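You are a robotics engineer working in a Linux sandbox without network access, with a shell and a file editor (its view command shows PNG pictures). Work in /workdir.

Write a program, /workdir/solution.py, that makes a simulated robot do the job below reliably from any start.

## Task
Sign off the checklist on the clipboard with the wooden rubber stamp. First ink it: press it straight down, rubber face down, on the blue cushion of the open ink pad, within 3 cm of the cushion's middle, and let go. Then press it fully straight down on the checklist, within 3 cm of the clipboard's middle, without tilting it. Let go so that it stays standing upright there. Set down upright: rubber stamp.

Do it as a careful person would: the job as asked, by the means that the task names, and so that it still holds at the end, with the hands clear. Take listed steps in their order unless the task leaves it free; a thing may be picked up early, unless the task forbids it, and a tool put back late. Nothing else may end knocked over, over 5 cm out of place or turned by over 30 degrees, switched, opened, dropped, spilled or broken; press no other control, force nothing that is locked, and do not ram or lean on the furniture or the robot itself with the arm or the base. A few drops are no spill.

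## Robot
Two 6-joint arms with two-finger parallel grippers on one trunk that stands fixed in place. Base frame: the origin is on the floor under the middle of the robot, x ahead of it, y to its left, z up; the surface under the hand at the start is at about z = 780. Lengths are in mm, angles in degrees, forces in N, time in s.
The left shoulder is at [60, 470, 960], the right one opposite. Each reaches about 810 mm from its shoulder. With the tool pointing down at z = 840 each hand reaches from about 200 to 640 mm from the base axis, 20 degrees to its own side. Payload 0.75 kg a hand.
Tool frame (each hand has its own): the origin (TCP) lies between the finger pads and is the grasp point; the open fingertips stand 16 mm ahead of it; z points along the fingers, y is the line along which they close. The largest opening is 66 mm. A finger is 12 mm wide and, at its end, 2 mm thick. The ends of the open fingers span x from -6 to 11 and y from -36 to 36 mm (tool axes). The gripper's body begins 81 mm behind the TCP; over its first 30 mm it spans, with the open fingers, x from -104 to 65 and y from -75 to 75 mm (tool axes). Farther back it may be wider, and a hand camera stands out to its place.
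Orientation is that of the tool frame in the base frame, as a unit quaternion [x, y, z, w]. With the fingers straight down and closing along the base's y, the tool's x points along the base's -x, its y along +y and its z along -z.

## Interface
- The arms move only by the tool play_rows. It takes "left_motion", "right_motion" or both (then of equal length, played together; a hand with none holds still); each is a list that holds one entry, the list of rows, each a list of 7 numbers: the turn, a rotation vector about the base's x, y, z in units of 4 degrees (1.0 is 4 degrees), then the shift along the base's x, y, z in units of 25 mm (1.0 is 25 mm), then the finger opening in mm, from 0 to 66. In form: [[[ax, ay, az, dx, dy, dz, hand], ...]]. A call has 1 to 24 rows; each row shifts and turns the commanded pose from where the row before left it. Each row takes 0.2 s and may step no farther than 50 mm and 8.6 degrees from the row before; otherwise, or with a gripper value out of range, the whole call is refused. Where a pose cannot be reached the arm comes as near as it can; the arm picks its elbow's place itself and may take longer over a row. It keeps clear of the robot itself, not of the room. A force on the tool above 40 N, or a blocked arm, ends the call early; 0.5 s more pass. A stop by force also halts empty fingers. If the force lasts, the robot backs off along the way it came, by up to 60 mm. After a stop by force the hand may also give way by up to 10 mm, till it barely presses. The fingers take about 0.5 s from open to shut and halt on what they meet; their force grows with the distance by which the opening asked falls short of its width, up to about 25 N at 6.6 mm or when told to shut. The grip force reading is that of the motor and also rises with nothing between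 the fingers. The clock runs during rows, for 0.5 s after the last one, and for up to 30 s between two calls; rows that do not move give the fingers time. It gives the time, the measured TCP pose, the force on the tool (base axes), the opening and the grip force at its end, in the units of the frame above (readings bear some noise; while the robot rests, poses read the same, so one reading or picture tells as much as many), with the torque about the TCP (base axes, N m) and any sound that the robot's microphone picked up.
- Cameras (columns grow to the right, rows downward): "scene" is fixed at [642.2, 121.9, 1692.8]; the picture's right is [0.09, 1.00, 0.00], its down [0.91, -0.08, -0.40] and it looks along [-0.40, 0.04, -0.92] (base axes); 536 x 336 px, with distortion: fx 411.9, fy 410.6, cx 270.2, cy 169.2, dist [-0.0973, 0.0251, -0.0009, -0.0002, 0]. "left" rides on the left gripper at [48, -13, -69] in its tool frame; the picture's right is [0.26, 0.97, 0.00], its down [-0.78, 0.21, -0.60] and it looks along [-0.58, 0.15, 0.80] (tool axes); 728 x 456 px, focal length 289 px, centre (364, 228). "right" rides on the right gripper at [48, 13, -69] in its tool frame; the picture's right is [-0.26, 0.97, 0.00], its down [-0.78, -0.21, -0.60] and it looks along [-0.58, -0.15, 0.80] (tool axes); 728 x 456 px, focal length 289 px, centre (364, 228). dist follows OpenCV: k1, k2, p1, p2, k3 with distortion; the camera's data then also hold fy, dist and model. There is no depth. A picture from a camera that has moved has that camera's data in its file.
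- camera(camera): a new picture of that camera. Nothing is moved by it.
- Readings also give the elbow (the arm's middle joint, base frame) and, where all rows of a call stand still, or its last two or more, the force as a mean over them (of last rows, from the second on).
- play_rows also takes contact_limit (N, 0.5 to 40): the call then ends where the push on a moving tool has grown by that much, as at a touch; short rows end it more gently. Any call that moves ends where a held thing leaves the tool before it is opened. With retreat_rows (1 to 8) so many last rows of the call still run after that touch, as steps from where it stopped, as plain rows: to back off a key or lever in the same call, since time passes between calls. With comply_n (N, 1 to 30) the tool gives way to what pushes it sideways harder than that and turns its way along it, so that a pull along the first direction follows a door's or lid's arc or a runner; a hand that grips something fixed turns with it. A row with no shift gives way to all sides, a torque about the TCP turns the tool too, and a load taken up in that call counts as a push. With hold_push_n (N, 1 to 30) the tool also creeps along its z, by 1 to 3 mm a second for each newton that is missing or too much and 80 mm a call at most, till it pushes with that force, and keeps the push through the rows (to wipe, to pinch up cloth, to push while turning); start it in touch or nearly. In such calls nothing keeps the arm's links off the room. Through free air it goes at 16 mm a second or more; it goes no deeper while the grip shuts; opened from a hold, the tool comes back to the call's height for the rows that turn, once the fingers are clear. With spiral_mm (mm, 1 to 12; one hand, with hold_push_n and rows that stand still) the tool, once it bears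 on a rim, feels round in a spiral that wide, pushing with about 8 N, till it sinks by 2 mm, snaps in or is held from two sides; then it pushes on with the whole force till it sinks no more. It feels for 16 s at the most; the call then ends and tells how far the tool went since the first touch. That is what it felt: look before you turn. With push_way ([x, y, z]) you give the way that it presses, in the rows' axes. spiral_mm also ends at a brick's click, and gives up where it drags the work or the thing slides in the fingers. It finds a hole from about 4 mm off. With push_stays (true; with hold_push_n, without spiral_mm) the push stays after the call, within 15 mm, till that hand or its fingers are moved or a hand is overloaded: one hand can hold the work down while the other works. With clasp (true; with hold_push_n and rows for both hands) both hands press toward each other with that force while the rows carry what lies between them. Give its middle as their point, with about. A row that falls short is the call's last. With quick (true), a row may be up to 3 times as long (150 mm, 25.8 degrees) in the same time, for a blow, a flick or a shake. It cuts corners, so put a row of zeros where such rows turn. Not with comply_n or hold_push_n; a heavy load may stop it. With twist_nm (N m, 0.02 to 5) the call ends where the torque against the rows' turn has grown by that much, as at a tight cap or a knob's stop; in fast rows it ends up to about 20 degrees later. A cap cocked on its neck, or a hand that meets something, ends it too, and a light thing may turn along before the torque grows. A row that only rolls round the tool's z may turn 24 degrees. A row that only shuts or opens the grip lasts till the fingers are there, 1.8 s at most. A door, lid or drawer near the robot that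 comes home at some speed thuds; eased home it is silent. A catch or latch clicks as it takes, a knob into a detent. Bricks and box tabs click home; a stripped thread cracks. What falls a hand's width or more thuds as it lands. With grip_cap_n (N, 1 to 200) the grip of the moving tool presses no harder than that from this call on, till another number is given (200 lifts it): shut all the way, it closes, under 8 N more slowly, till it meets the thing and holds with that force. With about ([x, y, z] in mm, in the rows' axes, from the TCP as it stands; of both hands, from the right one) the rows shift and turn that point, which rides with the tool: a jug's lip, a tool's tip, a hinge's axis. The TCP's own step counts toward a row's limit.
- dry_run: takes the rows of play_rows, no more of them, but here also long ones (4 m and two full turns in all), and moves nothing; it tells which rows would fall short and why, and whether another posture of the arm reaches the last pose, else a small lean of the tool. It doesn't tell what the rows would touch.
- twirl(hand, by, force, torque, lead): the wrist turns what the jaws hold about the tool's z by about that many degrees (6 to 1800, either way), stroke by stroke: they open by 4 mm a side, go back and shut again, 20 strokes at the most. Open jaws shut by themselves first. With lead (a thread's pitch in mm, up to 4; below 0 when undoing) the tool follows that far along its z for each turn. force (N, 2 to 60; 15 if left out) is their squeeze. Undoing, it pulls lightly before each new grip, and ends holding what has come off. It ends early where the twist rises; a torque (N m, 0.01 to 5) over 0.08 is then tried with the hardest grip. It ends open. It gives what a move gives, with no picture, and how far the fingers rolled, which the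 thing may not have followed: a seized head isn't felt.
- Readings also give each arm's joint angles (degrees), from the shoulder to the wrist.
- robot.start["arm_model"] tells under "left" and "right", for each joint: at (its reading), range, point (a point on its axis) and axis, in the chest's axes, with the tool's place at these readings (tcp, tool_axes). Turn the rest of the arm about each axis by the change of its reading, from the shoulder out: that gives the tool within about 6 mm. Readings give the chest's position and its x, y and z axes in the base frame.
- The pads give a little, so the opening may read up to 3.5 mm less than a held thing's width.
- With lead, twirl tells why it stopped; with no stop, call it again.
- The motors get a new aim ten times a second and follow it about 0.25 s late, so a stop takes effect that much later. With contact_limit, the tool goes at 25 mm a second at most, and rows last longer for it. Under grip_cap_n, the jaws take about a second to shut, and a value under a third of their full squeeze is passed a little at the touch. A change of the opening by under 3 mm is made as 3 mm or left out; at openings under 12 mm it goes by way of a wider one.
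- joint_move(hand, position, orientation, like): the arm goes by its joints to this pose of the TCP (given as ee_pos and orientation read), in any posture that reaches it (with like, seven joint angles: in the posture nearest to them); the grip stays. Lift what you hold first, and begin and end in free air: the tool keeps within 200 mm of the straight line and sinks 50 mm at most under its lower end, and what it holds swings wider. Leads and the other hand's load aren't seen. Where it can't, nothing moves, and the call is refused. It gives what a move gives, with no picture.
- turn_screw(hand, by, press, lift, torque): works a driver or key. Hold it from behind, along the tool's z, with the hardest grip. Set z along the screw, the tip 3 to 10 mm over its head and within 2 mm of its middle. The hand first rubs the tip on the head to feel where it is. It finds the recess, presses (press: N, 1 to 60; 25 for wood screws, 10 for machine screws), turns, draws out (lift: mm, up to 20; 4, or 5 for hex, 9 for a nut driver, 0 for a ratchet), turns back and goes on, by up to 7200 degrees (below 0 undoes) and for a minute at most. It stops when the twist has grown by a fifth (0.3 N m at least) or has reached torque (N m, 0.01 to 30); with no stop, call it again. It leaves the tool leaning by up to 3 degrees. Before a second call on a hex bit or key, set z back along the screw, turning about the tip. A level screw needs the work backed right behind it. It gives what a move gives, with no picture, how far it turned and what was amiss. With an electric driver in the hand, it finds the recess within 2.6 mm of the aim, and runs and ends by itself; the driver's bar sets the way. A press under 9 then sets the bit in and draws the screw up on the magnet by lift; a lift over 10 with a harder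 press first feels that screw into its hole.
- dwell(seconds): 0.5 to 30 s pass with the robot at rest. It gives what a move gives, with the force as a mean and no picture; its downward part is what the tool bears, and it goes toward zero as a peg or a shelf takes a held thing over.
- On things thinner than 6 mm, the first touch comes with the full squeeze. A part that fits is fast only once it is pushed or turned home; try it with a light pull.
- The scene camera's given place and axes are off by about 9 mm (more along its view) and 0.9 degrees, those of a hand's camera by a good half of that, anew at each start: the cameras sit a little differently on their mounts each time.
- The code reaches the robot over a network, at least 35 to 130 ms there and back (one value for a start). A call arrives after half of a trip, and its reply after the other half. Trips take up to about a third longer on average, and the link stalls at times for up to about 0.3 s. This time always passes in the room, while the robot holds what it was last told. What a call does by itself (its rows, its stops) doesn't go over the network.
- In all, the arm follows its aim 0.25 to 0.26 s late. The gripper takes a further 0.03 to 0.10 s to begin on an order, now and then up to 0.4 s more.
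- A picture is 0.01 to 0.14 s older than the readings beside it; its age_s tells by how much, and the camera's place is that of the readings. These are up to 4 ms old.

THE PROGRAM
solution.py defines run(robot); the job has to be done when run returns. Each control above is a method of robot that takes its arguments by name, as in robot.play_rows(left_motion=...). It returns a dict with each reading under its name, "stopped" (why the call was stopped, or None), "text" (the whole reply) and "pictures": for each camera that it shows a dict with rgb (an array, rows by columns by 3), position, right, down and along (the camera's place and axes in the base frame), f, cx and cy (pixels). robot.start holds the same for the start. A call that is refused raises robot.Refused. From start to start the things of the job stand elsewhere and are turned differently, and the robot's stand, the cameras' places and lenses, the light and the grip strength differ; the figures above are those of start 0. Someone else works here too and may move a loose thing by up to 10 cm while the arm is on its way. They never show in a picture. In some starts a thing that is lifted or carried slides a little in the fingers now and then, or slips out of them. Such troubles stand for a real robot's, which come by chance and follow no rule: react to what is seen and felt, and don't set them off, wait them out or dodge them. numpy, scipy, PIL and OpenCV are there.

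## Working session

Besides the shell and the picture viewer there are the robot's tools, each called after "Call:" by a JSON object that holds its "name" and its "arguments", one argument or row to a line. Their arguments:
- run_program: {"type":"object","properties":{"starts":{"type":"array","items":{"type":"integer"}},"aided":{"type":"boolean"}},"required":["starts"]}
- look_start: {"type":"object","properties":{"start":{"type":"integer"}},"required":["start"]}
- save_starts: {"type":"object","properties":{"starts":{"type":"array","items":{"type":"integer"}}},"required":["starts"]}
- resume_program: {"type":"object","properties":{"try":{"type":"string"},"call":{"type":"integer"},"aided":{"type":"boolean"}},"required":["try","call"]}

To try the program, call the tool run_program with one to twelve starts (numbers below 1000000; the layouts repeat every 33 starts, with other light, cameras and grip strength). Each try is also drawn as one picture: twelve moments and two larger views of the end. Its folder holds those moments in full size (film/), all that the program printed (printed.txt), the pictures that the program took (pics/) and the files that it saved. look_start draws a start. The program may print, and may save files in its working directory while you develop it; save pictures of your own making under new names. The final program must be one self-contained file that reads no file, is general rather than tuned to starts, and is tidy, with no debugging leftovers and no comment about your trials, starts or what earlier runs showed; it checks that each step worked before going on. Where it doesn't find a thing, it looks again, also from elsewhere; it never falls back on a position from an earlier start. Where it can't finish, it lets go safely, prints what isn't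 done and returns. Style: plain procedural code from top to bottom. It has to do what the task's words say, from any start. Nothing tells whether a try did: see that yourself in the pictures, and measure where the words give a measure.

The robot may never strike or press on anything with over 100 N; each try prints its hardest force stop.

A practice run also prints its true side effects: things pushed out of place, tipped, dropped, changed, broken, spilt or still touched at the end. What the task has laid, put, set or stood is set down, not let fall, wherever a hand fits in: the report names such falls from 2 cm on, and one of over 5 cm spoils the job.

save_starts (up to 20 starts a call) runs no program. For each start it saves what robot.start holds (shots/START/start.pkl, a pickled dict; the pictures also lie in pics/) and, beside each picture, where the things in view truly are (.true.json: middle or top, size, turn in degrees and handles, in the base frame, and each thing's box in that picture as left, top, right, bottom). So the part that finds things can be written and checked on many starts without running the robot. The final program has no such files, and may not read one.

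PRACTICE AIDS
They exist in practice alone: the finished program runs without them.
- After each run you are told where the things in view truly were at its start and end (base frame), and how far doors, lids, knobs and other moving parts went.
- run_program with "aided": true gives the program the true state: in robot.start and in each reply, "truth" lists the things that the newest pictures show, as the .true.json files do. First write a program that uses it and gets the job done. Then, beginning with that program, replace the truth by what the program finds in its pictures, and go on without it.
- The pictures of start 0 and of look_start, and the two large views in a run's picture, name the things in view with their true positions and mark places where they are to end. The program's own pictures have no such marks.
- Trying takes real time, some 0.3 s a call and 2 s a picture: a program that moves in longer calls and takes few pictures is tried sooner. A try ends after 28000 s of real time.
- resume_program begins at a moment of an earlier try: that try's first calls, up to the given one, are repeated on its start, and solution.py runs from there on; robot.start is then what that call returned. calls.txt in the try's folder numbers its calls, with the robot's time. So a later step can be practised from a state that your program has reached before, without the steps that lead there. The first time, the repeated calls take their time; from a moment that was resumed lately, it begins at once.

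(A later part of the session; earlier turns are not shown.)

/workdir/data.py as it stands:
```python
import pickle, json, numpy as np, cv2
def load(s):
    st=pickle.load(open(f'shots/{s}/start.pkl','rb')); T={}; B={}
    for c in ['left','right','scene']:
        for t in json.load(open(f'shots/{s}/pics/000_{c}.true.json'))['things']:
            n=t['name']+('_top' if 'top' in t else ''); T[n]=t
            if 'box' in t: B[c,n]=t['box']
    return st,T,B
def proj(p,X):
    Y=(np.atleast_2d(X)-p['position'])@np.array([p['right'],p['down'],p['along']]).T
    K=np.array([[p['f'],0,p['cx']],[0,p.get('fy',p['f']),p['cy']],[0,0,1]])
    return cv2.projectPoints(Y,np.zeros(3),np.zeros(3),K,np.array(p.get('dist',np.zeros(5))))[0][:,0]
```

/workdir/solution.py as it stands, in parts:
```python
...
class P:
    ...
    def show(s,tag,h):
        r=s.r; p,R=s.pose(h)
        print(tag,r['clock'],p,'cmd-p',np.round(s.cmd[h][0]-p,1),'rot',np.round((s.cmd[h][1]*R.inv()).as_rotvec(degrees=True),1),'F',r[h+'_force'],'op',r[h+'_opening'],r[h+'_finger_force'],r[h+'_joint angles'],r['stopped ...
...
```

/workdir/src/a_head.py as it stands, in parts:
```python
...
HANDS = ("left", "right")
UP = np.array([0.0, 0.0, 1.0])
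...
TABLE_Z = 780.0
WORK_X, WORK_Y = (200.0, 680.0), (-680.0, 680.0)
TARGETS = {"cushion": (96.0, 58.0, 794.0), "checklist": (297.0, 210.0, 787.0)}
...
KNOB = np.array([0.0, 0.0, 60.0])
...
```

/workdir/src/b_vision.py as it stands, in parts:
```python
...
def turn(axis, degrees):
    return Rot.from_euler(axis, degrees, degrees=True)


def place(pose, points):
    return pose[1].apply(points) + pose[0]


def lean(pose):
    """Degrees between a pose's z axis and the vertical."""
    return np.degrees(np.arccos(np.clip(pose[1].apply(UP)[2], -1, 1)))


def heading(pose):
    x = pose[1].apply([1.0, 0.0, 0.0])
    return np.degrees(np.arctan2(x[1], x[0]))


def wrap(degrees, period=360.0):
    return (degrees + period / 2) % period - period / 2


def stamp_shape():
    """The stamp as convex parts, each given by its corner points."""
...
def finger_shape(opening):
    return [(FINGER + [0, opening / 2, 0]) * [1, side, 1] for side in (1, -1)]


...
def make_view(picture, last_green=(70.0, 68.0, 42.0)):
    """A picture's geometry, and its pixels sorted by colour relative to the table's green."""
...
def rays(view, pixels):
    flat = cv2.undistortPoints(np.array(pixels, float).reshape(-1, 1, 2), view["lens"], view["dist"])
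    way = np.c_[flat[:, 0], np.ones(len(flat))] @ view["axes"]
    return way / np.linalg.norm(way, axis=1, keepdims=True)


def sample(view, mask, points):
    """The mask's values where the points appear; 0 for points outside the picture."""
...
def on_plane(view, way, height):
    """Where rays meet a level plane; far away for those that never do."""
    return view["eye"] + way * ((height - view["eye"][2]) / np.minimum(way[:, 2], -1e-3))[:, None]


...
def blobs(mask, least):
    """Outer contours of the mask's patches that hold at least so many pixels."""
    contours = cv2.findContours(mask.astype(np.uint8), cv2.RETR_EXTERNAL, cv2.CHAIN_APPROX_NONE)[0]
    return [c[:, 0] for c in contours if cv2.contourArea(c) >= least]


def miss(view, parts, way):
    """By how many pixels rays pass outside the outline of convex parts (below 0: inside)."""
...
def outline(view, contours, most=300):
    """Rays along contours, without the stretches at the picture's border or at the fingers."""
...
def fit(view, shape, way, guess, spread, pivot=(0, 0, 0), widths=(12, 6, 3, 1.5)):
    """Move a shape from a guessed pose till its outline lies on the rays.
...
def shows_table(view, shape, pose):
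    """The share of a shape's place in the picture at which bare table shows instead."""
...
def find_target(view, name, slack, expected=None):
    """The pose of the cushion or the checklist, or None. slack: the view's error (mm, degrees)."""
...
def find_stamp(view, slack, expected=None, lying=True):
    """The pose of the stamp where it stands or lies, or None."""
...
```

```bash
cd /workdir; cat > t.py <<'E'
exec(open('src/a_head.py').read()+open('src/b_vision.py').read())
from data import load
# triangulate platform front corner using two scene pictures
for s,px in ((0,[(438,120),(438,133),(100,155)]),(14,[(1312-1072,215)]),(11,[(1552-1072,1257-1008)]),(4,[(963-536,665-336)]),(7,[(905-536,1000-672)])):
    v=make_view(load(s)[0]['pictures']['scene'])
    for z in (780,833,880): print(s,z,on_plane(v,rays(v,px),z).round().tolist())
E
python3 t.py
cat > src/c_arm.py <<'E'


# ---------------------------------------------------------------- the arms

def tool_rot(bearing, tilt):
    """Fingers down, then leaned by tilt toward the bearing; the camera is on the underside."""
    return turn("z", bearing) * turn("y", 180 - tilt)


def strain(hand, pose):
    """How awkward a tool pose is for an arm: 0 is easy, infinite is not to be used."""
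    position, axes = pose[0], pose[1].as_matrix()
    wrist = position - HAND_LENGTH * axes[:, 2] - SHOULDER[hand]
    span = np.linalg.norm(wrist)
    if not 230 < span < MAX_SPAN:
        return np.inf
    out = np.array([wrist[0], wrist[1], 0.0]) / np.hypot(wrist[0], wrist[1])
    side = np.array([-out[1], out[0], 0.0])
    rise = np.arcsin(wrist[2] / span) + np.arccos(
        (UPPER_ARM ** 2 + span ** 2 - FOREARM ** 2) / (2 * UPPER_ARM * span))
    forearm = (wrist - UPPER_ARM * (np.cos(rise) * out + np.sin(rise) * UP)) / FOREARM
    hinge = np.cross(forearm, axes[:, 2])
    bend = np.degrees(np.arccos(np.clip(forearm @ axes[:, 2], -1, 1)))
    twist = abs(np.degrees(np.arctan2(np.cross(side, hinge) @ forearm, side @ hinge)))
    roll = abs(np.degrees(np.arctan2(np.cross(hinge, axes[:, 1]) @ axes[:, 2], hinge @ axes[:, 1])))
    body = position + GRIPPER_BODY @ axes.T
    floor = np.where(body[:, 0] < PLATFORM_X, PLATFORM_Z, TABLE_Z) + 22
    if not 20 < bend < 112 or twist > 115 or roll > 155 or np.any(body[:, 2] < floor):
        return np.inf
    return max(span - 520, 0) ** 2 / 90 + max(40 - bend, 0) + max(roll - 60, 0) / 8 + twist / 15


def route(hand, start, goal, steps):
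    """Poses on the straight way from start to goal, turning the way that the wrist can."""
    def outward(position):
        x, y, _ = position - SHOULDER[hand]
        return np.degrees(np.arctan2(y, x))

    def split(pose):
        closing = pose[1].apply([0.0, 1.0, 0.0])
        bearing = np.degrees(np.arctan2(-closing[0], closing[1]))
        return wrap(bearing - outward(pose[0])), turn("z", -bearing) * pose[1]

    (swing0, rest0), (swing1, rest1) = split(start), split(goal)
    change = (rest1 * rest0.inv()).as_rotvec()
    poses = []
    for part in np.linspace(0, 1, steps + 1):
        position = start[0] + part * (goal[0] - start[0])
        bearing = outward(position) + swing0 + part * (swing1 - swing0)
        poses.append((position, turn("z", bearing) * Rot.from_rotvec(part * change) * rest0))
    return poses


def degrees_apart(first, second):
    return np.degrees((first[1] * second[1].inv()).magnitude())


def shifted(pose, by):
    return pose[0] + by, pose[1]


def tool_pose(bot, hand):
    return np.array(bot["read"][hand + "_ee_pos"]), Rot.from_quat(bot["read"][hand + "_orientation"])


def play(bot, hand, poses):
    """Move the arm's aim by the steps between poses. False if the robot stopped the move."""
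    rows = [[*((b[1] * a[1].inv()).as_rotvec(degrees=True) / 4).tolist(),
             *((b[0] - a[0]) / 25).tolist(), bot["opening"][hand]] for a, b in zip(poses, poses[1:])]
    for first in range(0, len(rows), 24):
        bot["read"] = bot["robot"].play_rows(**{hand + "_motion": [rows[first:first + 24]]})
        if bot["read"]["stopped"]:
            return False
    return True


def holds_stamp(bot, hand):
    return 24 < bot["read"][hand + "_opening"] < 36


def move(bot, hand, goal, within=8.0, pace=30.0):
    """Go to a pose, adding what the soft joints fall short. True if the tool got near it."""
    stops = 0
    for _ in range(7):
        start = tool_pose(bot, hand)
        coarse = route(hand, start, goal, 12)
        steps = max(np.linalg.norm(goal[0] - start[0]) / pace,
                    12 * max(map(degrees_apart, coarse, coarse[1:])) / (pace / 5))
        stops += not play(bot, hand, route(hand, start, goal, int(steps) + 1))
        if stops > 1 or (bot["opening"][hand] == SHUT and not holds_stamp(bot, hand)):
            return False
        now = tool_pose(bot, hand)
        if np.linalg.norm(goal[0] - now[0]) < within and degrees_apart(goal, now) < 1 + within / 3:
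            return True
    return np.linalg.norm(goal[0] - now[0]) < within + 8


def set_fingers(bot, hand, opening):
    bot["opening"][hand] = opening
    play(bot, hand, [tool_pose(bot, hand)] * 3)


def rise_to(bot, hand, height):
    pose = tool_pose(bot, hand)
    if pose[0][2] < height - 10:
        move(bot, hand, shifted(pose, UP * (height - pose[0][2])), within=15, pace=20)


def park(bot, hand):
    """Take an arm up and aside, out of the scene camera's sight of the table."""
    if np.linalg.norm(tool_pose(bot, hand)[0] - PARK[hand]) > 30:
        rise_to(bot, hand, CLEAR_Z)
        move(bot, hand, (PARK[hand], tool_rot(0, 0)), within=20, pace=35)


# ---------------------------------------------------------------- looking

def look(bot, camera):
    """A new view. For a hand's camera it also holds the tool's pose and the fingers' shape."""
    view = make_view(bot["robot"].camera(camera=camera)["pictures"][camera], bot["green"][camera])
    bot["green"][camera] = view["green"]
    if camera in HANDS:
        mount = bot["mount"][camera]
        rot = Rot.from_matrix(view["axes"].T @ mount["axes"])
        view["tool"] = (view["eye"] - rot.apply(mount["given"]), rot)
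        view["eye"] = view["eye"] + rot.apply(mount["error"])
        view["covers"] = [place(view["tool"], part)
                          for part in finger_shape(bot["read"][camera + "_opening"])]
    return view


def mount_error(view, opening):
    """How far a hand's camera sits from where the view has it, from the fingers' outlines."""
    contours = blobs(view["dark"], 3000)
    if not contours:
        return None
    way = rays(view, np.vstack(contours))
    tips = place(view["tool"], [[3, side * opening / 2, 10] for side in (1, -1)]) - view["eye"]
    nearness = way @ (tips / np.linalg.norm(tips, axis=1, keepdims=True)).T
    way = way[nearness.max(axis=1) > np.cos(np.radians(15))]
    if len(way) < 150:
        return None
    shape, offsets = finger_shape(opening), np.arange(-12, 13, 3)

    def agreement(offset):
        parts = [place(view["tool"], part + offset) for part in shape]
        return np.exp(-(miss(view, parts, way[::4]) / 5) ** 2).sum()

    rough = max((np.array([x, y, z]) for x in offsets for y in offsets for z in offsets), key=agreement)
    guess = (place(view["tool"], rough), view["tool"][1])
    pose, share, _ = fit(view, shape, way, guess, (5, 5, 5, 0.3, 0.3, 0.3), widths=(4, 2, 1.5))
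    return -view["tool"][1].inv().apply(pose[0] - view["tool"][0]) if share > 0.7 else None


def calibrate(bot, hand):
    """Measure once where a hand's camera sits; the background changes from look to look."""
    mount = bot["mount"][hand]
    for sideways in (0, 50, -50, 100):
        if mount["known"]:
            break
        if sideways:
            rise_to(bot, hand, CLEAR_Z)
            inward = -np.sign(SHOULDER[hand][1])
            move(bot, hand, (np.array([300, inward * (sideways - 200), 1000]), tool_rot(0, 0)), within=20)
        error = mount_error(look(bot, hand), bot["read"][hand + "_opening"])
        if error is not None:
            mount.update(error=error, known=True)
    return mount["known"]


def find(view, name, slack):
    return find_stamp(view, slack) if name == "stamp" else find_target(view, name, slack)


def survey(bot, names):
    """Park both arms and find the named things; the hands search for what stays unseen."""
    for hand in HANDS:
        park(bot, hand)
    view = look(bot, "scene")
    found = {name: find(view, name, SCENE_SLACK) for name in names}
    for hand in HANDS:
        for x, y in SEARCH_SPOTS:
            missing = [name for name in names if found[name] is None]
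            if not missing:
                break
            move(bot, hand, (np.array([x, y * np.sign(SHOULDER[hand][1]), 1040]), tool_rot(0, 0)), within=20)
            closer = look(bot, hand)
            found.update({name: find(closer, name, HAND_SLACK) for name in missing})
        park(bot, hand)
    return found, view
E
cat >> src/a_head.py <<'E'

# The arms. Beyond MAX_SPAN from shoulder to wrist the joints' friction swamps the force reading.
SHOULDER = {"left": np.array([60.0, 470.0, 960.0]), "right": np.array([60.0, -470.0, 960.0])}
UPPER_ARM, FOREARM, HAND_LENGTH, MAX_SPAN = 306.0, 300.0, 200.0, 580.0
GRIPPER_BODY = np.array([[x, y, -81.0] for x in (-104, 65) for y in (-75, 75)])
PLATFORM_X, PLATFORM_Z = 230.0, 850.0
GRIP_POINT = np.array([1.5, 0.0, 0.0])
OPEN, SHUT = 66.0, 0.0
PARK = {"left": np.array([280.0, 640.0, 1060.0]), "right": np.array([280.0, -640.0, 1060.0])}
SEARCH_SPOTS = [(300.0, 480.0), (300.0, 280.0), (280.0, 80.0), (400.0, 200.0), (420.0, 420.0)]
CLEAR_Z = 930.0  # at this height an empty hand passes over everything on the table

# Errors to be reckoned with in what a camera shows: mm in height, degrees of tilt.
SCENE_SLACK, HAND_SLACK = (8.0, 1.0), (10.0, 4.0)

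CARRY_LIFT = 45.0  # of the rubber face over the table
PRESS_N = 12.0
ACCEPTED = {"cushion": 22.0, "checklist": 24.0}  # mm from the middle
E
cat > src/d_job.py <<'E'


# ---------------------------------------------------------------- planning

def compose(first, second):
    return place(first, second[0]), first[1] * second[1]


def relative(frame, pose):
    """A pose as seen from another."""
    return frame[1].inv().apply(pose[0] - frame[0]), frame[1].inv() * pose[1]


def grip_pose(stamp, rot):
    """Where a tool of this orientation takes the knob, with its tips off the table."""
    position = place(stamp, KNOB) - rot.apply(GRIP_POINT)
    if lean(stamp) > 45:
        position = position - 7 * rot.apply(UP)
    return position, rot


def viewing_pose(grip):
    return place(grip, [30.0, 0.0, -90.0]), grip[1]


def settled(stamp):
    """The stamp's pose without the tilt and the height error that a camera's view adds."""
    if lean(stamp) < 20:
        return np.array([*stamp[0][:2], TABLE_Z + 7]), turn("z", heading(stamp))
    return stamp


def plan_transfer(stamp, spot, yaw=None, leeway=0.0):
    """The easiest hand and grip for standing the stamp on a spot, or None if there is none.

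    yaw is the wanted heading of the block there; leeway says how far short of the spot
    it may stand when the reach is long.
    """
    stamp, best = settled(stamp), None
    yaws = np.arange(0, 360, 15) if yaw is None else yaw + np.array([0, 180, -12, 12, 168, 192])
    for hand in HANDS:
        way = (spot - SHOULDER[hand]) * [1, 1, 0]
        short = -way / np.linalg.norm(way) * np.clip(np.linalg.norm(way) - 690, 0, leeway)
        for tilt in range(0, MAX_TILT + 1, 5):
            if best is not None and best["cost"] < tilt:
                break
            for bearing in range(0, 360, 15):
                hold = tool_rot(bearing, tilt)
                grip = grip_pose(stamp, stamp[1] * hold)
                cost = tilt + strain(hand, grip)
                if (not np.isfinite(cost) or abs(grip[1].apply([0, 1, 0])[2]) > 0.2
                        or not np.isfinite(strain(hand, viewing_pose(grip)))):
                    continue
                for end_yaw in yaws:
                    end = grip_pose((spot + short, turn("z", end_yaw)), turn("z", end_yaw) * hold)
                    total = cost + strain(hand, end) + degrees_apart(grip, end) / 20
                    total += 0 if yaw is None else abs(wrap(end_yaw - yaw, 180)) / 2
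                    if not np.isfinite(total) or (best is not None and total >= best["cost"]):
                        continue
                    carried = route(hand, shifted(grip, 35 * UP), shifted(end, 35 * UP), 8)
                    if all(np.isfinite(strain(hand, pose)) for pose in carried):
                        best = {"cost": total, "hand": hand, "grip": grip, "short": short,
                                "rot": turn("z", end_yaw), "tilt": tilt}
    return best


def free_spot(view):
    """The patch of bare table that both arms reach most easily, or None."""
    cell = 5.0
    x, y = np.meshgrid(np.arange(*WORK_X, cell), np.arange(*WORK_Y, cell))
    grid = np.c_[x.ravel(), y.ravel(), np.full(x.size, TABLE_Z)]
    bare = sample(view, view["table"], grid).reshape(x.shape).astype(np.uint8)
    bare = cv2.medianBlur(bare, 3)
    room = cell * cv2.distanceTransform(np.pad(bare, 1), cv2.DIST_L2, 5)[1:-1, 1:-1].ravel()
    reach = np.max([np.linalg.norm(grid - SHOULDER[hand], axis=1) for hand in HANDS], axis=0)
    best = np.argmin(np.where(room > 50, reach - 1.5 * np.minimum(room, 70), np.inf))
    return grid[best] if room[best] > 50 else None


# ---------------------------------------------------------------- handling the stamp

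def track_stamp(view, guess, spread):
    """The stamp's pose when it is known to be near a guess, or None."""
    shape = stamp_shape()
    parts = [place(guess, part) for part in shape]
    contours = [c for c in blobs(view["stamp"], 150) if np.median(miss(view, parts, rays(view, c))) < 15]
    way = outline(view, contours) if contours else []
    if len(way) < 60:
        return None
    pose, share, _ = fit(view, shape, way, guess, spread, KNOB, widths=(8, 4, 2, 1.5))
    return pose if share > 0.5 and shows_table(view, shape, pose) < 0.08 else None


def pick_up(bot, plan):
    """Steer the fingers round the knob and shut them. Gives the stamp's pose then, or None."""
    hand, rot = plan["hand"], plan["grip"][1]
    viewpoint = viewing_pose(plan["grip"])
    move(bot, hand, shifted(viewpoint, UP * max(CLEAR_Z + 20 - viewpoint[0][2], 0)), within=20, pace=35)
    if not calibrate(bot, hand):
        return None
    move(bot, hand, viewpoint, within=12)
    stamp = find_stamp(look(bot, hand), HAND_SLACK)
    if stamp is None or np.linalg.norm(place(stamp, KNOB) - plan["grip"][0]) > 55:
        return None
    for back in (45, 0, 0, 0, 0):
        grip = grip_pose(stamp, rot)
        if not move(bot, hand, shifted(grip, -back * rot.apply(UP)), within=5 if back else 1.5, pace=12):
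            return None
        view = look(bot, hand)
        stamp = track_stamp(view, stamp, (6, 6, 6, 3, 3, 5))
        if stamp is None:
            return None
        off = np.abs(relative(view["tool"], grip_pose(stamp, rot))[0])
        if np.all(off < [2.0, 2.5, 4.0]):
            break
    if np.any(off > [4.0, 6.0, 7.0]):
        return None
    set_fingers(bot, hand, SHUT)
    if not holds_stamp(bot, hand):
        return None
    bot["held"] = relative(view["tool"], stamp)
    return stamp


def look_holding(bot, hand):
    """A view in which the held stamp is measured anew, as it may slide; None if it is not there."""
    view = look(bot, hand)
    stamp = track_stamp(view, compose(view["tool"], bot["held"]), (4, 2, 6, 6, 6, 6))
    if stamp is None:
        return None
    bot["held"] = relative(view["tool"], stamp)
    view["covers"] += [place(stamp, part) for part in stamp_shape()]
    return view


def tool_for(bot, stamp):
    """The tool pose that puts the held stamp at a pose."""
    return compose(stamp, relative(bot["held"], (np.zeros(3), Rot.identity())))


def upright_on(surface, rot, yaw):
    """The orientation next to rot that stands square on a surface, at a yaw to it if given."""
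    if yaw is None:
        yaw = heading((None, surface[1].inv() * rot))
    return surface[1] * turn("z", yaw)


def line_up(bot, plan, name, surface):
    """Bring the rubber face square and close over its place. Gives the gap left, or None."""
    hand, rot = plan["hand"], plan["rot"]
    yaw = heading((None, surface[1].inv() * rot))
    for gap in (CARRY_LIFT - 10, 20, 20, 20, 20, 20):
        over = (surface[0] + plan["short"] + gap * surface[1].apply(UP), surface[1] * turn("z", yaw))
        goal = tool_for(bot, over)
        if not np.isfinite(strain(hand, goal)) and np.linalg.norm(goal[0] - tool_pose(bot, hand)[0]) > 40 and gap == 20:
            return None
        if not move(bot, hand, goal, within=2.5 if gap == 20 else 8, pace=18):
            return None
        view = look_holding(bot, hand)
        if view is None:
            return None
        if name in TARGETS:
            seen = find_target(view, name, HAND_SLACK, surface)
            if seen is None:
                return None
            flips = round(heading((None, surface[1].inv() * seen[1])) / 180)
            surface = (seen[0], seen[1] * turn("z", 180 * flips))
        stamp = compose(view["tool"], bot["held"])
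        there = relative((surface[0] + plan["short"], surface[1] * turn("z", yaw)), stamp)
        if np.hypot(*there[0][:2]) < 4 and lean(there) < 2 and gap == 20:
            break
    return there[0][2] if np.hypot(*there[0][:2]) < 9 and lean(there) < 5 else None


def press_down(bot, hand, gap, force):
    """Lower the stamp straight down till it bears with a force, then take that force off."""
    start = tool_pose(bot, hand)
    free_air, beyond = None, 0.0
    for _ in range(30):
        now = tool_pose(bot, hand)
        aim = (np.array([*(start[0][:2] + now[0][:2]) / 2, now[0][2] - 4]), now[1])
        if not play(bot, hand, route(hand, now, aim, 2)) or not holds_stamp(bot, hand):
            return False
        height = tool_pose(bot, hand)[0][2]
        push = bot["read"][hand + "_force"][2]
        sunk = now[0][2] - height
        if sunk > 2.5 and start[0][2] - height < gap - 2:
            free_air = push
        beyond = 0.0 if sunk > 2.5 else beyond + 4 - sunk
        if start[0][2] - height > gap - 10 and sunk < 1.5 and push > (free_air or FRICTION_N) + force:
            now = tool_pose(bot, hand)
            play(bot, hand, [now] * 3)
            return play(bot, hand, route(hand, now, shifted(now, beyond * UP), 4)) and holds_stamp(bot, hand)
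        if start[0][2] - height > gap + 20:
            break
    return False


def let_go(bot, hand):
    """Open the fingers and lift them straight off the knob."""
    set_fingers(bot, hand, OPEN)
    pose = tool_pose(bot, hand)
    move(bot, hand, shifted(pose, 50 * UP), within=12, pace=10)


def stands_on(view, name, slack):
    """Whether a view shows the stamp upright near the target's middle; None if it can't tell."""
    stamp = find_stamp(view, slack)
    if stamp is None:
        return None
    view["covers"] += [place(stamp, part) for part in stamp_shape()]
    target = find_target(view, name, slack)
    if target is None:
        return None
    there = relative(target, stamp)
    return bool(np.hypot(*there[0][:2]) < ACCEPTED[name] and lean(there) < 10)


def transfer(bot, plan, name, surface):
    """Carry the stamp to a surface and press it down. True if it was pressed and let go there."""
    hand = plan["hand"]
    stamp = pick_up(bot, plan)
    if stamp is None:
        let_go(bot, hand)
        return False
    error = (place(stamp, KNOB) - plan["grip"][0]) * [1, 1, 0]
    lifted = shifted(tool_pose(bot, hand), (CARRY_LIFT - 7) * UP)
    gap = None
    if move(bot, hand, lifted, within=8, pace=10):
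        gap = line_up(bot, plan, name, shifted(surface, error))
    pressed = gap is not None and press_down(bot, hand, gap, PRESS_N if name in TARGETS else 3.0)
    if not pressed and holds_stamp(bot, hand):
        move(bot, hand, shifted(lifted, [0, 0, 0]), pace=18)
        press_down(bot, hand, CARRY_LIFT - 7, 3.0)
    let_go(bot, hand)
    return pressed


def stamp_on(bot, name):
    """Press the stamp on a target and leave it standing there. True once that is seen."""
    for _ in range(8):
        found, view = survey(bot, ("stamp", name))
        stamp, target = found["stamp"], found[name]
        if stamp is None or target is None:
            print("Cannot find the", "stamp." if stamp is None else name + ".")
            return False
        surface = (np.array([*target[0][:2], TARGETS[name][2]]), turn("z", heading(target)))
        if name == "cushion":
            plan = plan_transfer(stamp, surface[0], yaw=heading(target))
        else:
            plan = plan_transfer(stamp, surface[0], leeway=12.0)
        if plan is None:
            spot = free_spot(view)
            plan = None if spot is None else plan_transfer(stamp, spot)
            if plan is None:
                print("No arm can take the stamp toward the", name + ".")
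                return False
            transfer(bot, plan, "table", (spot, Rot.identity()))
        elif transfer(bot, plan, name, surface):
            hand = plan["hand"]
            move(bot, hand, (place(tool_pose(bot, hand), [60, 0, -60]), tool_pose(bot, hand)[1]), within=15)
            good = stands_on(look(bot, hand), name, HAND_SLACK)
            if good is None:
                park(bot, hand)
                good = stands_on(look(bot, "scene"), name, SCENE_SLACK)
            if good:
                return True
    return False


def run(robot):
    bot = {"robot": robot, "read": robot.start, "opening": dict.fromkeys(HANDS, OPEN),
           "green": {}, "mount": {}}
    for camera, picture in robot.start["pictures"].items():
        view = make_view(picture)
        bot["green"][camera] = view["green"]
        if camera in HANDS:
            position, rot = tool_pose(bot, camera)
            bot["mount"][camera] = {"given": rot.inv().apply(view["eye"] - position),
                                    "axes": rot.inv().apply(view["axes"]),
                                    "error": np.zeros(3), "known": False}
    if not stamp_on(bot, "cushion"):
        print("Not done: the stamp is not inked, and the checklist is not stamped.")
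    elif not stamp_on(bot, "checklist"):
        print("Not done: the stamp is inked, but does not stand pressed on the checklist.")
    else:
        print("Done: the stamp was inked and stands on the checklist.")
    for hand in HANDS:
        park(bot, hand)
E
echo 'MAX_TILT = 50
FRICTION_N = 6.0' >> src/a_head.py
cat > src/z_dev.py <<'E'


# ---- development tracing
import pickle as _pk
_T = open("trace.txt", "w"); _PICS = []; _BOT = {}
def _p(*a): print(f"{_BOT['b']['read']['clock']:6.1f}" if _BOT else '', *a, file=_T, flush=True)
def _f(p): return 'None' if p is None else f"{np.round(p[0],1).tolist()} z{np.round(np.degrees(p[1].apply(UP)[:2]),1).tolist()} yaw {heading(p):.0f}"
def _wrap(name, show):
    f = globals()[name]
    def g(*a, **k):
        if a and isinstance(a[0], dict) and 'robot' in a[0]: _BOT['b'] = a[0]
        r = f(*a, **k); s = show(r, *a, **k)
        if s: _p(name, s)
        return r
    globals()[name] = g
def _play(r, bot, h, poses):
    d = bot['read']
    print(d['clock'], h, len(poses) - 1, np.round(poses[-1][0] - poses[0][0], 1), d[h + '_ee_pos'], d[h + '_force'], d[h + '_opening'], d[h + '_joint angles'], d['stopped'] or '', file=_M, flush=True)
    return None if r else 'STOP ' + str(d['stopped'])
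_M = open("moves.txt", "w")
class _R:
    def __init__(s, r): s.r = r; s.start = r.start
    def __getattr__(s, n): return getattr(s.r, n)
    def camera(s, camera):
        r = s.r.camera(camera=camera); b = _BOT['b']
        t = {x['name'] + ('_top' if 'top' in x else ''): x for x in r.get('truth', [])}
        _PICS.append(dict(tag=camera, pic=r['pictures'][camera], truth=t, read={k: v for k, v in b['read'].items() if k not in ('pictures', 'arm_model')}, mount={h: dict(m) for h, m in b['mount'].items()}))
        st = t.get('rubber stamp')
        _p(f'PIC {len(_PICS)-1} {camera}', f"true stamp {st['centre']} yaw {st['yaw']} tilt {st['tilt']}" if st else '')
        return r
_wrap('park', lambda r, *a: None)
_wrap('play', _play)
_wrap('move', lambda r, bot, h, g, **k: None if r else f'FAILED {np.round(g[0]).tolist()} at {tool_pose(bot, h)[0].tolist()} op {bot["read"][h + "_opening"]}')
_wrap('find_stamp', lambda r, *a, **k: _f(r))
_wrap('find_target', lambda r, v, n, *a, **k: n + ' ' + _f(r))
_wrap('track_stamp', lambda r, v, *a, **k: _f(r) + ('' if r is None else f" knob in tool {relative(v['tool'], (place(r, KNOB), r[1]))[0].round(1).tolist()}"))
_wrap('mount_error', lambda r, *a: str(None if r is None else r.round(1)))
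_wrap('plan_transfer', lambda r, *a, **k: 'None' if r is None else f"{r['hand']} tilt {r['tilt']} cost {r['cost']:.0f} grip {_f(r['grip'])} end yaw {heading((0, r['rot'])):.0f}")
_wrap('free_spot', lambda r, *a: str(r))
_wrap('set_fingers', lambda r, bot, h, o: f"{o} -> {bot['read'][h + '_opening']} at {bot['read'][h + '_ee_pos']}")
_wrap('press_down', lambda r, bot, h, *a: f"{a} {r} at {bot['read'][h + '_ee_pos']}")
_wrap('line_up', lambda r, *a: str(r))
_wrap('stands_on', lambda r, *a: str(r))
_wrap('transfer', lambda r, b, p, n, *a: f'{n} {r}')
_run = run
def run(robot):
    try: _run(_R(robot))
    finally:
        _pk.dump(_PICS, open('log.pkl', 'wb')); _T.close(); _M.close()
E
cat > mk.sh <<'E'
#!/bin/sh
cd /workdir; cat src/a_head.py src/b_vision.py src/c_arm.py src/d_job.py > final.py
if [ "$1" = final ]; then cp final.py solution.py; else cat final.py src/z_dev.py > solution.py; fi
E
chmod +x mk.sh; ./mk.sh
cat > evalplan.py <<'E'
import time
from final import *
from data import load
for s in range(33):
    st,T,B=load(s); t=time.time()
    S=(np.array([*T['rubber stamp']['centre'][:2],780.]),turn('z',-90)); P=np.array(T['ink pad_top']['top']); C=np.array([*T['clipboard']['centre'][:2],787.])
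    f=lambda p:'None' if p is None else f"{p['hand'][0]} t{p['tilt']} c{p['cost']:.0f}"
    a=plan_transfer(S,P,yaw=T['ink pad_top']['yaw']); b=plan_transfer((P,turn('z',T['ink pad_top']['yaw'])),C,leeway=12)
    print(s,f(a),'|',f(b),f'{time.time()-t:.0f}s',end=' ;; ' if s%3!=2 else '\n')
E
python3 evalplan.py
```

```text
0 780 [[141.0, 605.0, 780.0], [179.0, 595.0, 780.0], [165.0, -263.0, 780.0]]
0 833 [[170.0, 577.0, 833.0], [206.0, 568.0, 833.0], [193.0, -240.0, 833.0]]
0 880 [[196.0, 552.0, 880.0], [230.0, 543.0, 880.0], [217.0, -221.0, 880.0]]
14 780 [[216.0, -196.0, 780.0]]
14 833 [[223.0, -201.0, 833.0]]
14 880 [[228.0, -206.0, 880.0]]
11 780 [[157.0, 630.0, 780.0]]
11 833 [[182.0, 609.0, 833.0]]
11 880 [[205.0, 590.0, 880.0]]
4 780 [[179.0, 604.0, 780.0]]
4 833 [[193.0, 590.0, 833.0]]
4 880 [[206.0, 578.0, 880.0]]
7 780 [[127.0, 528.0, 780.0]]
7 833 [[138.0, 512.0, 833.0]]
7 880 [[148.0, 497.0, 880.0]]
0 l t35 c62 | l t30 c56 1s ;; 1 r t0 c3 | None 0s ;; 2 r t0 c5 | r t45 c105 0s
3 r t0 c5 | r t40 c84 0s ;; 4 r t25 c38 | l t40 c88 0s ;; 5 r t0 c3 | r t50 c124 0s
6 r t0 c1 | r t35 c68 0s ;; 7 r t0 c4 | None 0s ;; 8 r t30 c43 | l t35 c69 0s
9 l t20 c31 | l t20 c30 0s ;; 10 l t25 c39 | l t25 c36 0s ;; 11 r t10 c12 | None 0s
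12 r t0 c0 | r t20 c29 0s ;; 13 r t5 c7 | r t35 c60 0s ;; 14 r t0 c1 | r t25 c33 0s
15 r t5 c10 | None 0s ;; 16 l t30 c39 | l t25 c43 0s ;; 17 l t25 c39 | l t25 c37 0s
18 r t25 c41 | l t25 c36 0s ;; 19 r t35 c58 | l t50 c100 0s ;; 20 r t35 c71 | None 0s
21 r t5 c11 | None 0s ;; 22 r t20 c24 | r t40 c87 0s ;; 23 l t15 c29 | l t15 c18 0s
24 r t35 c63 | l t35 c66 0s ;; 25 r t0 c4 | r t35 c67 0s ;; 26 r t5 c13 | r t45 c100 0s
27 r t5 c11 | l t30 c53 0s ;; 28 l t30 c50 | l t30 c45 0s ;; 29 r t0 c1 | None 0s
30 r t0 c3 | None 0s ;; 31 l t15 c27 | l t15 c21 0s ;; 32 r t15 c24 | l t50 c112 0s
```

```bash
cd /workdir && cat src/a_head.py src/b_vision.py
```

```text
"""Ink the rubber stamp on its pad, then press it on the checklist and leave it standing.

Things are found by fitting their known shapes to their outlines in the pictures:
roughly with the scene camera, then closely with the camera of the working hand.
A pose is a pair (position in mm, Rotation) in the base frame.
"""
import cv2
import numpy as np
from scipy.spatial.transform import Rotation as Rot

HANDS = ("left", "right")
UP = np.array([0.0, 0.0, 1.0])

# The work surface, and the flat targets on it: length, width, height of the top.
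TABLE_Z = 780.0
WORK_X, WORK_Y = (200.0, 680.0), (-680.0, 680.0)
TARGETS = {"cushion": (96.0, 58.0, 794.0), "checklist": (297.0, 210.0, 787.0)}

# The stamp, from the middle of its rubber face: the block and the turned handle.
BLOCK_HALF, BLOCK_Z = (31.2, 15.2), (1.0, 17.0)
HANDLE = [(16, 9.0), (27, 8.0), (33, 7.4), (39, 9.1), (46, 12.0), (53, 14.7), (58, 16.0),
          (63, 15.9), (68, 14.9), (72, 11.6), (75.5, 5.3), (78, 0.3)]  # height, radius
KNOB = np.array([0.0, 0.0, 60.0])

# Corners of a finger's end in the tool frame, with y counted from its gripping face.
FINGER = np.array([[7.6, 2.0, 16.0], [7.9, 0.3, 16.0], [-2.1, 0.3, 16.0],
                   [-22.9, 5.8, -45.0], [19.7, 29.6, -45.0]])

# The arms. Beyond MAX_SPAN from shoulder to wrist the joints' friction swamps the force reading.
SHOULDER = {"left": np.array([60.0, 470.0, 960.0]), "right": np.array([60.0, -470.0, 960.0])}
UPPER_ARM, FOREARM, HAND_LENGTH, MAX_SPAN = 306.0, 300.0, 200.0, 580.0
GRIPPER_BODY = np.array([[x, y, -81.0] for x in (-104, 65) for y in (-75, 75)])
PLATFORM_X, PLATFORM_Z = 230.0, 850.0
GRIP_POINT = np.array([1.5, 0.0, 0.0])
OPEN, SHUT = 66.0, 0.0
PARK = {"left": np.array([280.0, 640.0, 1060.0]), "right": np.array([280.0, -640.0, 1060.0])}
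SEARCH_SPOTS = [(300.0, 480.0), (300.0, 280.0), (280.0, 80.0), (400.0, 200.0), (420.0, 420.0)]
CLEAR_Z = 930.0  # at this height an empty hand passes over everything on the table

# Errors to be reckoned with in what a camera shows: mm in height, degrees of tilt.
SCENE_SLACK, HAND_SLACK = (8.0, 1.0), (10.0, 4.0)

CARRY_LIFT = 45.0  # of the rubber face over the table
PRESS_N = 12.0
ACCEPTED = {"cushion": 22.0, "checklist": 24.0}  # mm from the middle
MAX_TILT = 50
FRICTION_N = 6.0


# ---------------------------------------------------------------- poses and shapes

def turn(axis, degrees):
    return Rot.from_euler(axis, degrees, degrees=True)


def place(pose, points):
    return pose[1].apply(points) + pose[0]


def lean(pose):
    """Degrees between a pose's z axis and the vertical."""
    return np.degrees(np.arccos(np.clip(pose[1].apply(UP)[2], -1, 1)))


def heading(pose):
    x = pose[1].apply([1.0, 0.0, 0.0])
    return np.degrees(np.arctan2(x[1], x[0]))


def wrap(degrees, period=360.0):
    return (degrees + period / 2) % period - period / 2


def stamp_shape():
    """The stamp as convex parts, each given by its corner points."""
    signs = np.array([[x, y, z] for x in (-1, 1) for y in (-1, 1) for z in (-1, 1)])
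    half = np.array([*BLOCK_HALF, (BLOCK_Z[1] - BLOCK_Z[0]) / 2])
    block = np.vstack([signs * (half - 2 + 2 * axis) for axis in np.eye(3)])
    around = np.linspace(0, 2 * np.pi, 20, endpoint=False)
    rings = [np.c_[r * np.cos(around), r * np.sin(around), np.full(20, z)] for z, r in HANDLE]
    neck = [np.vstack(rings[i:i + 2]) for i in range(4)]
    return [block + UP * np.mean(BLOCK_Z), *neck, np.vstack(rings[4:])]


def target_shape(name):
    length, width, _ = TARGETS[name]
    return [np.array([[1, 1, 0], [-1, 1, 0], [-1, -1, 0], [1, -1, 0]]) * [length / 2, width / 2, 0]]


def finger_shape(opening):
    return [(FINGER + [0, opening / 2, 0]) * [1, side, 1] for side in (1, -1)]


# ---------------------------------------------------------------- pictures

def make_view(picture, last_green=(70.0, 68.0, 42.0)):
    """A picture's geometry, and its pixels sorted by colour relative to the table's green."""
    rgb = cv2.GaussianBlur(picture["rgb"].astype(np.float32), (0, 0), 0.8) + 1
    r, g, b = cv2.split(rgb)
    olive = (g > 1.3 * b) & (np.abs(r / g - 1.04) < 0.15) & (g > 35) & (g < 125)
    green = np.median(rgb[olive], axis=0) if olive.mean() > 0.03 else np.array(last_green)
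    red = r - g * green[0] / green[1]
    yellow = (1 - b / g) / (1 - green[2] / green[1])

    def past_half(level):
        return level > 0.5 * cv2.dilate(level, np.ones((5, 5)))

    wood = (red > 0.11 * g) & (red > 7) & (yellow > 0.5) & past_half(red)
    f = picture["f"]
    return {
        "eye": np.array(picture["position"], float),
        "axes": np.array([picture["right"], picture["down"], picture["along"]], float),
        "lens": np.array([[f, 0, picture["cx"]], [0, picture.get("fy", f), picture["cy"]], [0, 0, 1]]),
        "dist": np.array(picture.get("dist", np.zeros(5)), float),
        "green": green,
        "table": (np.abs(red) < 0.07 * g) & (yellow > 0.65) & (g < 1.5 * green[1]),
        "dark": (g - b < 0.45 * (green[1] - green[2])) & (rgb.max(axis=2) < 1.15 * green[1]),
        "stamp": wood,
        "cushion": (b > 1.4 * r) & (b > 1.15 * g) & (b - r > 20) & past_half(b - r),
        "checklist": (g > 1.9 * green[1]) & (yellow < 0.6) & (b < 1.3 * r) & past_half(g) & ~wood,
        "covers": [],
    }


def rays(view, pixels):
    flat = cv2.undistortPoints(np.array(pixels, float).reshape(-1, 1, 2), view["lens"], view["dist"])
    way = np.c_[flat[:, 0], np.ones(len(flat))] @ view["axes"]
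    return way / np.linalg.norm(way, axis=1, keepdims=True)


def sample(view, mask, points):
    """The mask's values where the points appear; 0 for points outside the picture."""
    seen = (points - view["eye"]) @ view["axes"].T
    ahead = seen[:, 2] > 0.5 * np.linalg.norm(seen, axis=1)
    seen[~ahead] = UP
    u, v = cv2.projectPoints(seen, np.zeros(3), np.zeros(3), view["lens"], view["dist"])[0][:, 0].T
    u, v = np.round(u).astype(int), np.round(v).astype(int)
    inside = ahead & (u >= 0) & (v >= 0) & (u < mask.shape[1]) & (v < mask.shape[0])
    return np.where(inside, mask[v * inside, u * inside], 0)


def on_plane(view, way, height):
    """Where rays meet a level plane; far away for those that never do."""
    return view["eye"] + way * ((height - view["eye"][2]) / np.minimum(way[:, 2], -1e-3))[:, None]


def in_work_area(points):
    x, y = np.atleast_2d(points)[:, :2].T
    return (x > WORK_X[0]) & (x < WORK_X[1]) & (y > WORK_Y[0]) & (y < WORK_Y[1])


def blobs(mask, least):
    """Outer contours of the mask's patches that hold at least so many pixels."""
    contours = cv2.findContours(mask.astype(np.uint8), cv2.RETR_EXTERNAL, cv2.CHAIN_APPROX_NONE)[0]
    return [c[:, 0] for c in contours if cv2.contourArea(c) >= least]


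def miss(view, parts, way):
    """By how many pixels rays pass outside the outline of convex parts (below 0: inside)."""
    nearest = np.full(len(way), np.inf)
    for corners in parts:
        corners = corners - view["eye"]
        middle = corners.mean(axis=0)
        if len(corners) > 4:
            across = np.cross(middle, [0.6, 0.64, 0.48])
            flat = corners @ np.c_[across, np.cross(middle, across) / np.linalg.norm(middle)]
            flat = 1000 * flat / (corners @ middle)[:, None]
            corners = corners[cv2.convexHull(flat.astype(np.float32), returnPoints=False)[:, 0]]
        normals = np.cross(corners, np.roll(corners, -1, axis=0))
        normals *= (-np.sign(normals @ middle) / (np.linalg.norm(normals, axis=1) + 1e-9))[:, None]
        nearest = np.minimum(nearest, (way @ normals.T).max(axis=1))
    return nearest * view["lens"][0, 0]


def outline(view, contours, most=300):
    """Rays along contours, without the stretches at the picture's border or at the fingers."""
    height, width = view["table"].shape
    pixels = np.vstack(contours)
    pixels = pixels[np.all((pixels > 1) & (pixels < [width - 2, height - 2]), axis=1)]
    if len(pixels) == 0:
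        return np.zeros((0, 3))
    way = rays(view, pixels)
    way = way[miss(view, view["covers"], way) > 3]
    return way[::len(way) // most + 1]


def fit(view, shape, way, guess, spread, pivot=(0, 0, 0), widths=(12, 6, 3, 1.5)):
    """Move a shape from a guessed pose till its outline lies on the rays.

    spread says how far the guess may be off (x, y, z in mm; turns about them in degrees).
    Rays inside the outline count less, as something may hide that part of it.
    Gives the pose, the share of the rays that lie on the outline, and the remaining doubt.
    """
    centre = place(guess, pivot)

    def posed(step):
        rot = Rot.from_rotvec(step[3:], degrees=True) * guess[1]
        return centre + step[:3] - rot.apply(pivot), rot

    def errors(step):
        pose = posed(step)
        return miss(view, [place(pose, part) for part in shape], way) + 0.45

    step, prior = np.zeros(6), 1 / np.square(spread, dtype=float)
    for width in np.repeat(widths, 3):
        error = errors(step)
        slope = np.column_stack([(errors(step + 0.02 * e) - error) / 0.02 for e in np.eye(6)])
        scale = np.where(error > 0, 2.5 * width, width)
        weight = 0.7 / width ** 2 / (1 + (error / scale) ** 2) ** 2
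        normal = slope.T @ (slope * weight[:, None]) + np.diag(prior)
        step -= np.linalg.solve(normal, slope.T @ (weight * error) + prior * step)
    return posed(step), np.mean(np.abs(errors(step)) < 1.5), np.sqrt(np.diag(np.linalg.inv(normal)))


def shows_table(view, shape, pose):
    """The share of a shape's place in the picture at which bare table shows instead."""
    mix = np.random.default_rng(0)
    inner = [mix.dirichlet(np.full(len(part), 2.0 / len(part)), 150) @ part for part in shape]
    points = place(pose, np.vstack(inner))
    seen = sample(view, np.ones_like(view["table"]), points)
    return sample(view, view["table"], points).sum() / max(seen.sum(), 1)


# ---------------------------------------------------------------- finding things

def find_target(view, name, slack, expected=None):
    """The pose of the cushion or the checklist, or None. slack: the view's error (mm, degrees)."""
    length, width, height = TARGETS[name]
    shape = target_shape(name)
    contours = [c for c in blobs(view[name], 40)
                if in_work_area(on_plane(view, rays(view, c), height)).mean() > 0.6]
    if not contours:
        return None
    patches = cv2.drawContours(np.zeros(view[name].shape, np.uint8), contours, -1, 1, -1)

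    # Slide the rectangle over a top view: onto its own colour, and off the bare table.
    cell = 5.0
    x, y = np.meshgrid(np.arange(WORK_X[0] - 100, WORK_X[1] + 100, cell),
                       np.arange(WORK_Y[0] - 100, WORK_Y[1] + 100, cell))
    grid = np.c_[x.ravel(), y.ravel(), np.full(x.size, height)]
    evidence = sample(view, patches - view["table"].astype(np.float32), grid).reshape(x.shape)
    half = int(np.hypot(length, width) / 2 / cell) + 1
    u, v = np.meshgrid(*[np.arange(-half, half + 1) * cell] * 2)
    found = []
    for yaw in np.arange(0, 180, 5):
        cos, sin = np.cos(np.radians(yaw)), np.sin(np.radians(yaw))
        kernel = (np.abs(u * cos + v * sin) < length / 2) & (np.abs(v * cos - u * sin) < width / 2)
        score = cv2.filter2D(evidence.astype(np.float32), -1, kernel.astype(np.float32)).ravel()
        found.append((score.max(), yaw, grid[score.argmax()]))
    _, yaw, middle = max(found, key=lambda entry: entry[0])
    guesses = [(middle, turn("z", yaw)), (middle, turn("z", yaw + 90))]
    if expected is not None:
        guesses.insert(0, expected)

    reach = np.hypot(length, width) / 2
    contours = [c for c in contours if np.linalg.norm(
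        np.median(on_plane(view, rays(view, c), height), axis=0) - middle) < reach + 20]
    beside_stamp = cv2.dilate(view["stamp"].astype(np.uint8), np.ones((9, 9))) > 0
    way = outline(view, [np.zeros((0, 2), int)] + [c[~beside_stamp[c[:, 1], c[:, 0]]] for c in contours])
    if len(way) < 30:
        return None
    best, best_share = None, 0.4
    for guess in guesses:
        pose, share, doubt = fit(view, shape, way, guess, (60, 60, slack[0], slack[1], slack[1], 30),
                                 widths=(25, 12, 6, 3, 1.5))
        plausible = abs(pose[0][2] - height) < 4 * slack[0] and lean(pose) < 3 * slack[1]
        if (share > best_share and plausible and doubt[:2].max() < 5
                and shows_table(view, shape, pose) < 0.05):
            best, best_share = pose, share + 0.03
    return best


def resting_poses(knob_over, height):
    """The ways in which the stamp can stand or lie with its middle over a point."""
    ways = [(turn("z", yaw), 0.0) for yaw in range(0, 180, 45)]
    ways += [(turn("z", yaw) * turn("x", 90), 15.5) for yaw in range(0, 360, 45)]
    ways += [(turn("z", yaw) * turn("y", 106), 30.0) for yaw in range(0, 360, 45)]
    return ways


def find_stamp(view, slack, expected=None, lying=True):
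    """The pose of the stamp where it stands or lies, or None."""
    shape, middle = stamp_shape(), np.array([0.0, 0.0, 35.0])
    best, best_share = None, 0.55
    for contour in blobs(view["stamp"], 30):
        moments = cv2.moments(contour)
        sight = rays(view, [[moments["m10"] / moments["m00"], moments["m01"] / moments["m00"]]])
        spot = on_plane(view, sight, TABLE_Z + 40)[0]
        area = moments["m00"] * (np.linalg.norm(spot - view["eye"]) / view["lens"][0, 0]) ** 2
        way = outline(view, [contour])
        if not (in_work_area(spot)[0] and 900 < area < 12000 and len(way) > 25):
            continue
        for rest, foot in resting_poses(None, None):
            offset = rest.apply(middle)
            guess = (on_plane(view, sight, TABLE_Z + 5 + foot + offset[2])[0] - offset, rest)
            if lean(guess) > 45 and (best_share > 0.7 or not lying):
                break
            pose, share, _ = fit(view, shape, way, guess, (30, 30, slack[0], slack[1], slack[1], 30), middle)
            if (share > best_share and abs(pose[0][2] - guess[0][2]) < 4 * slack[0]
                    and shows_table(view, shape, pose) < 0.08):
                best, best_share = pose, share
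    return best
```

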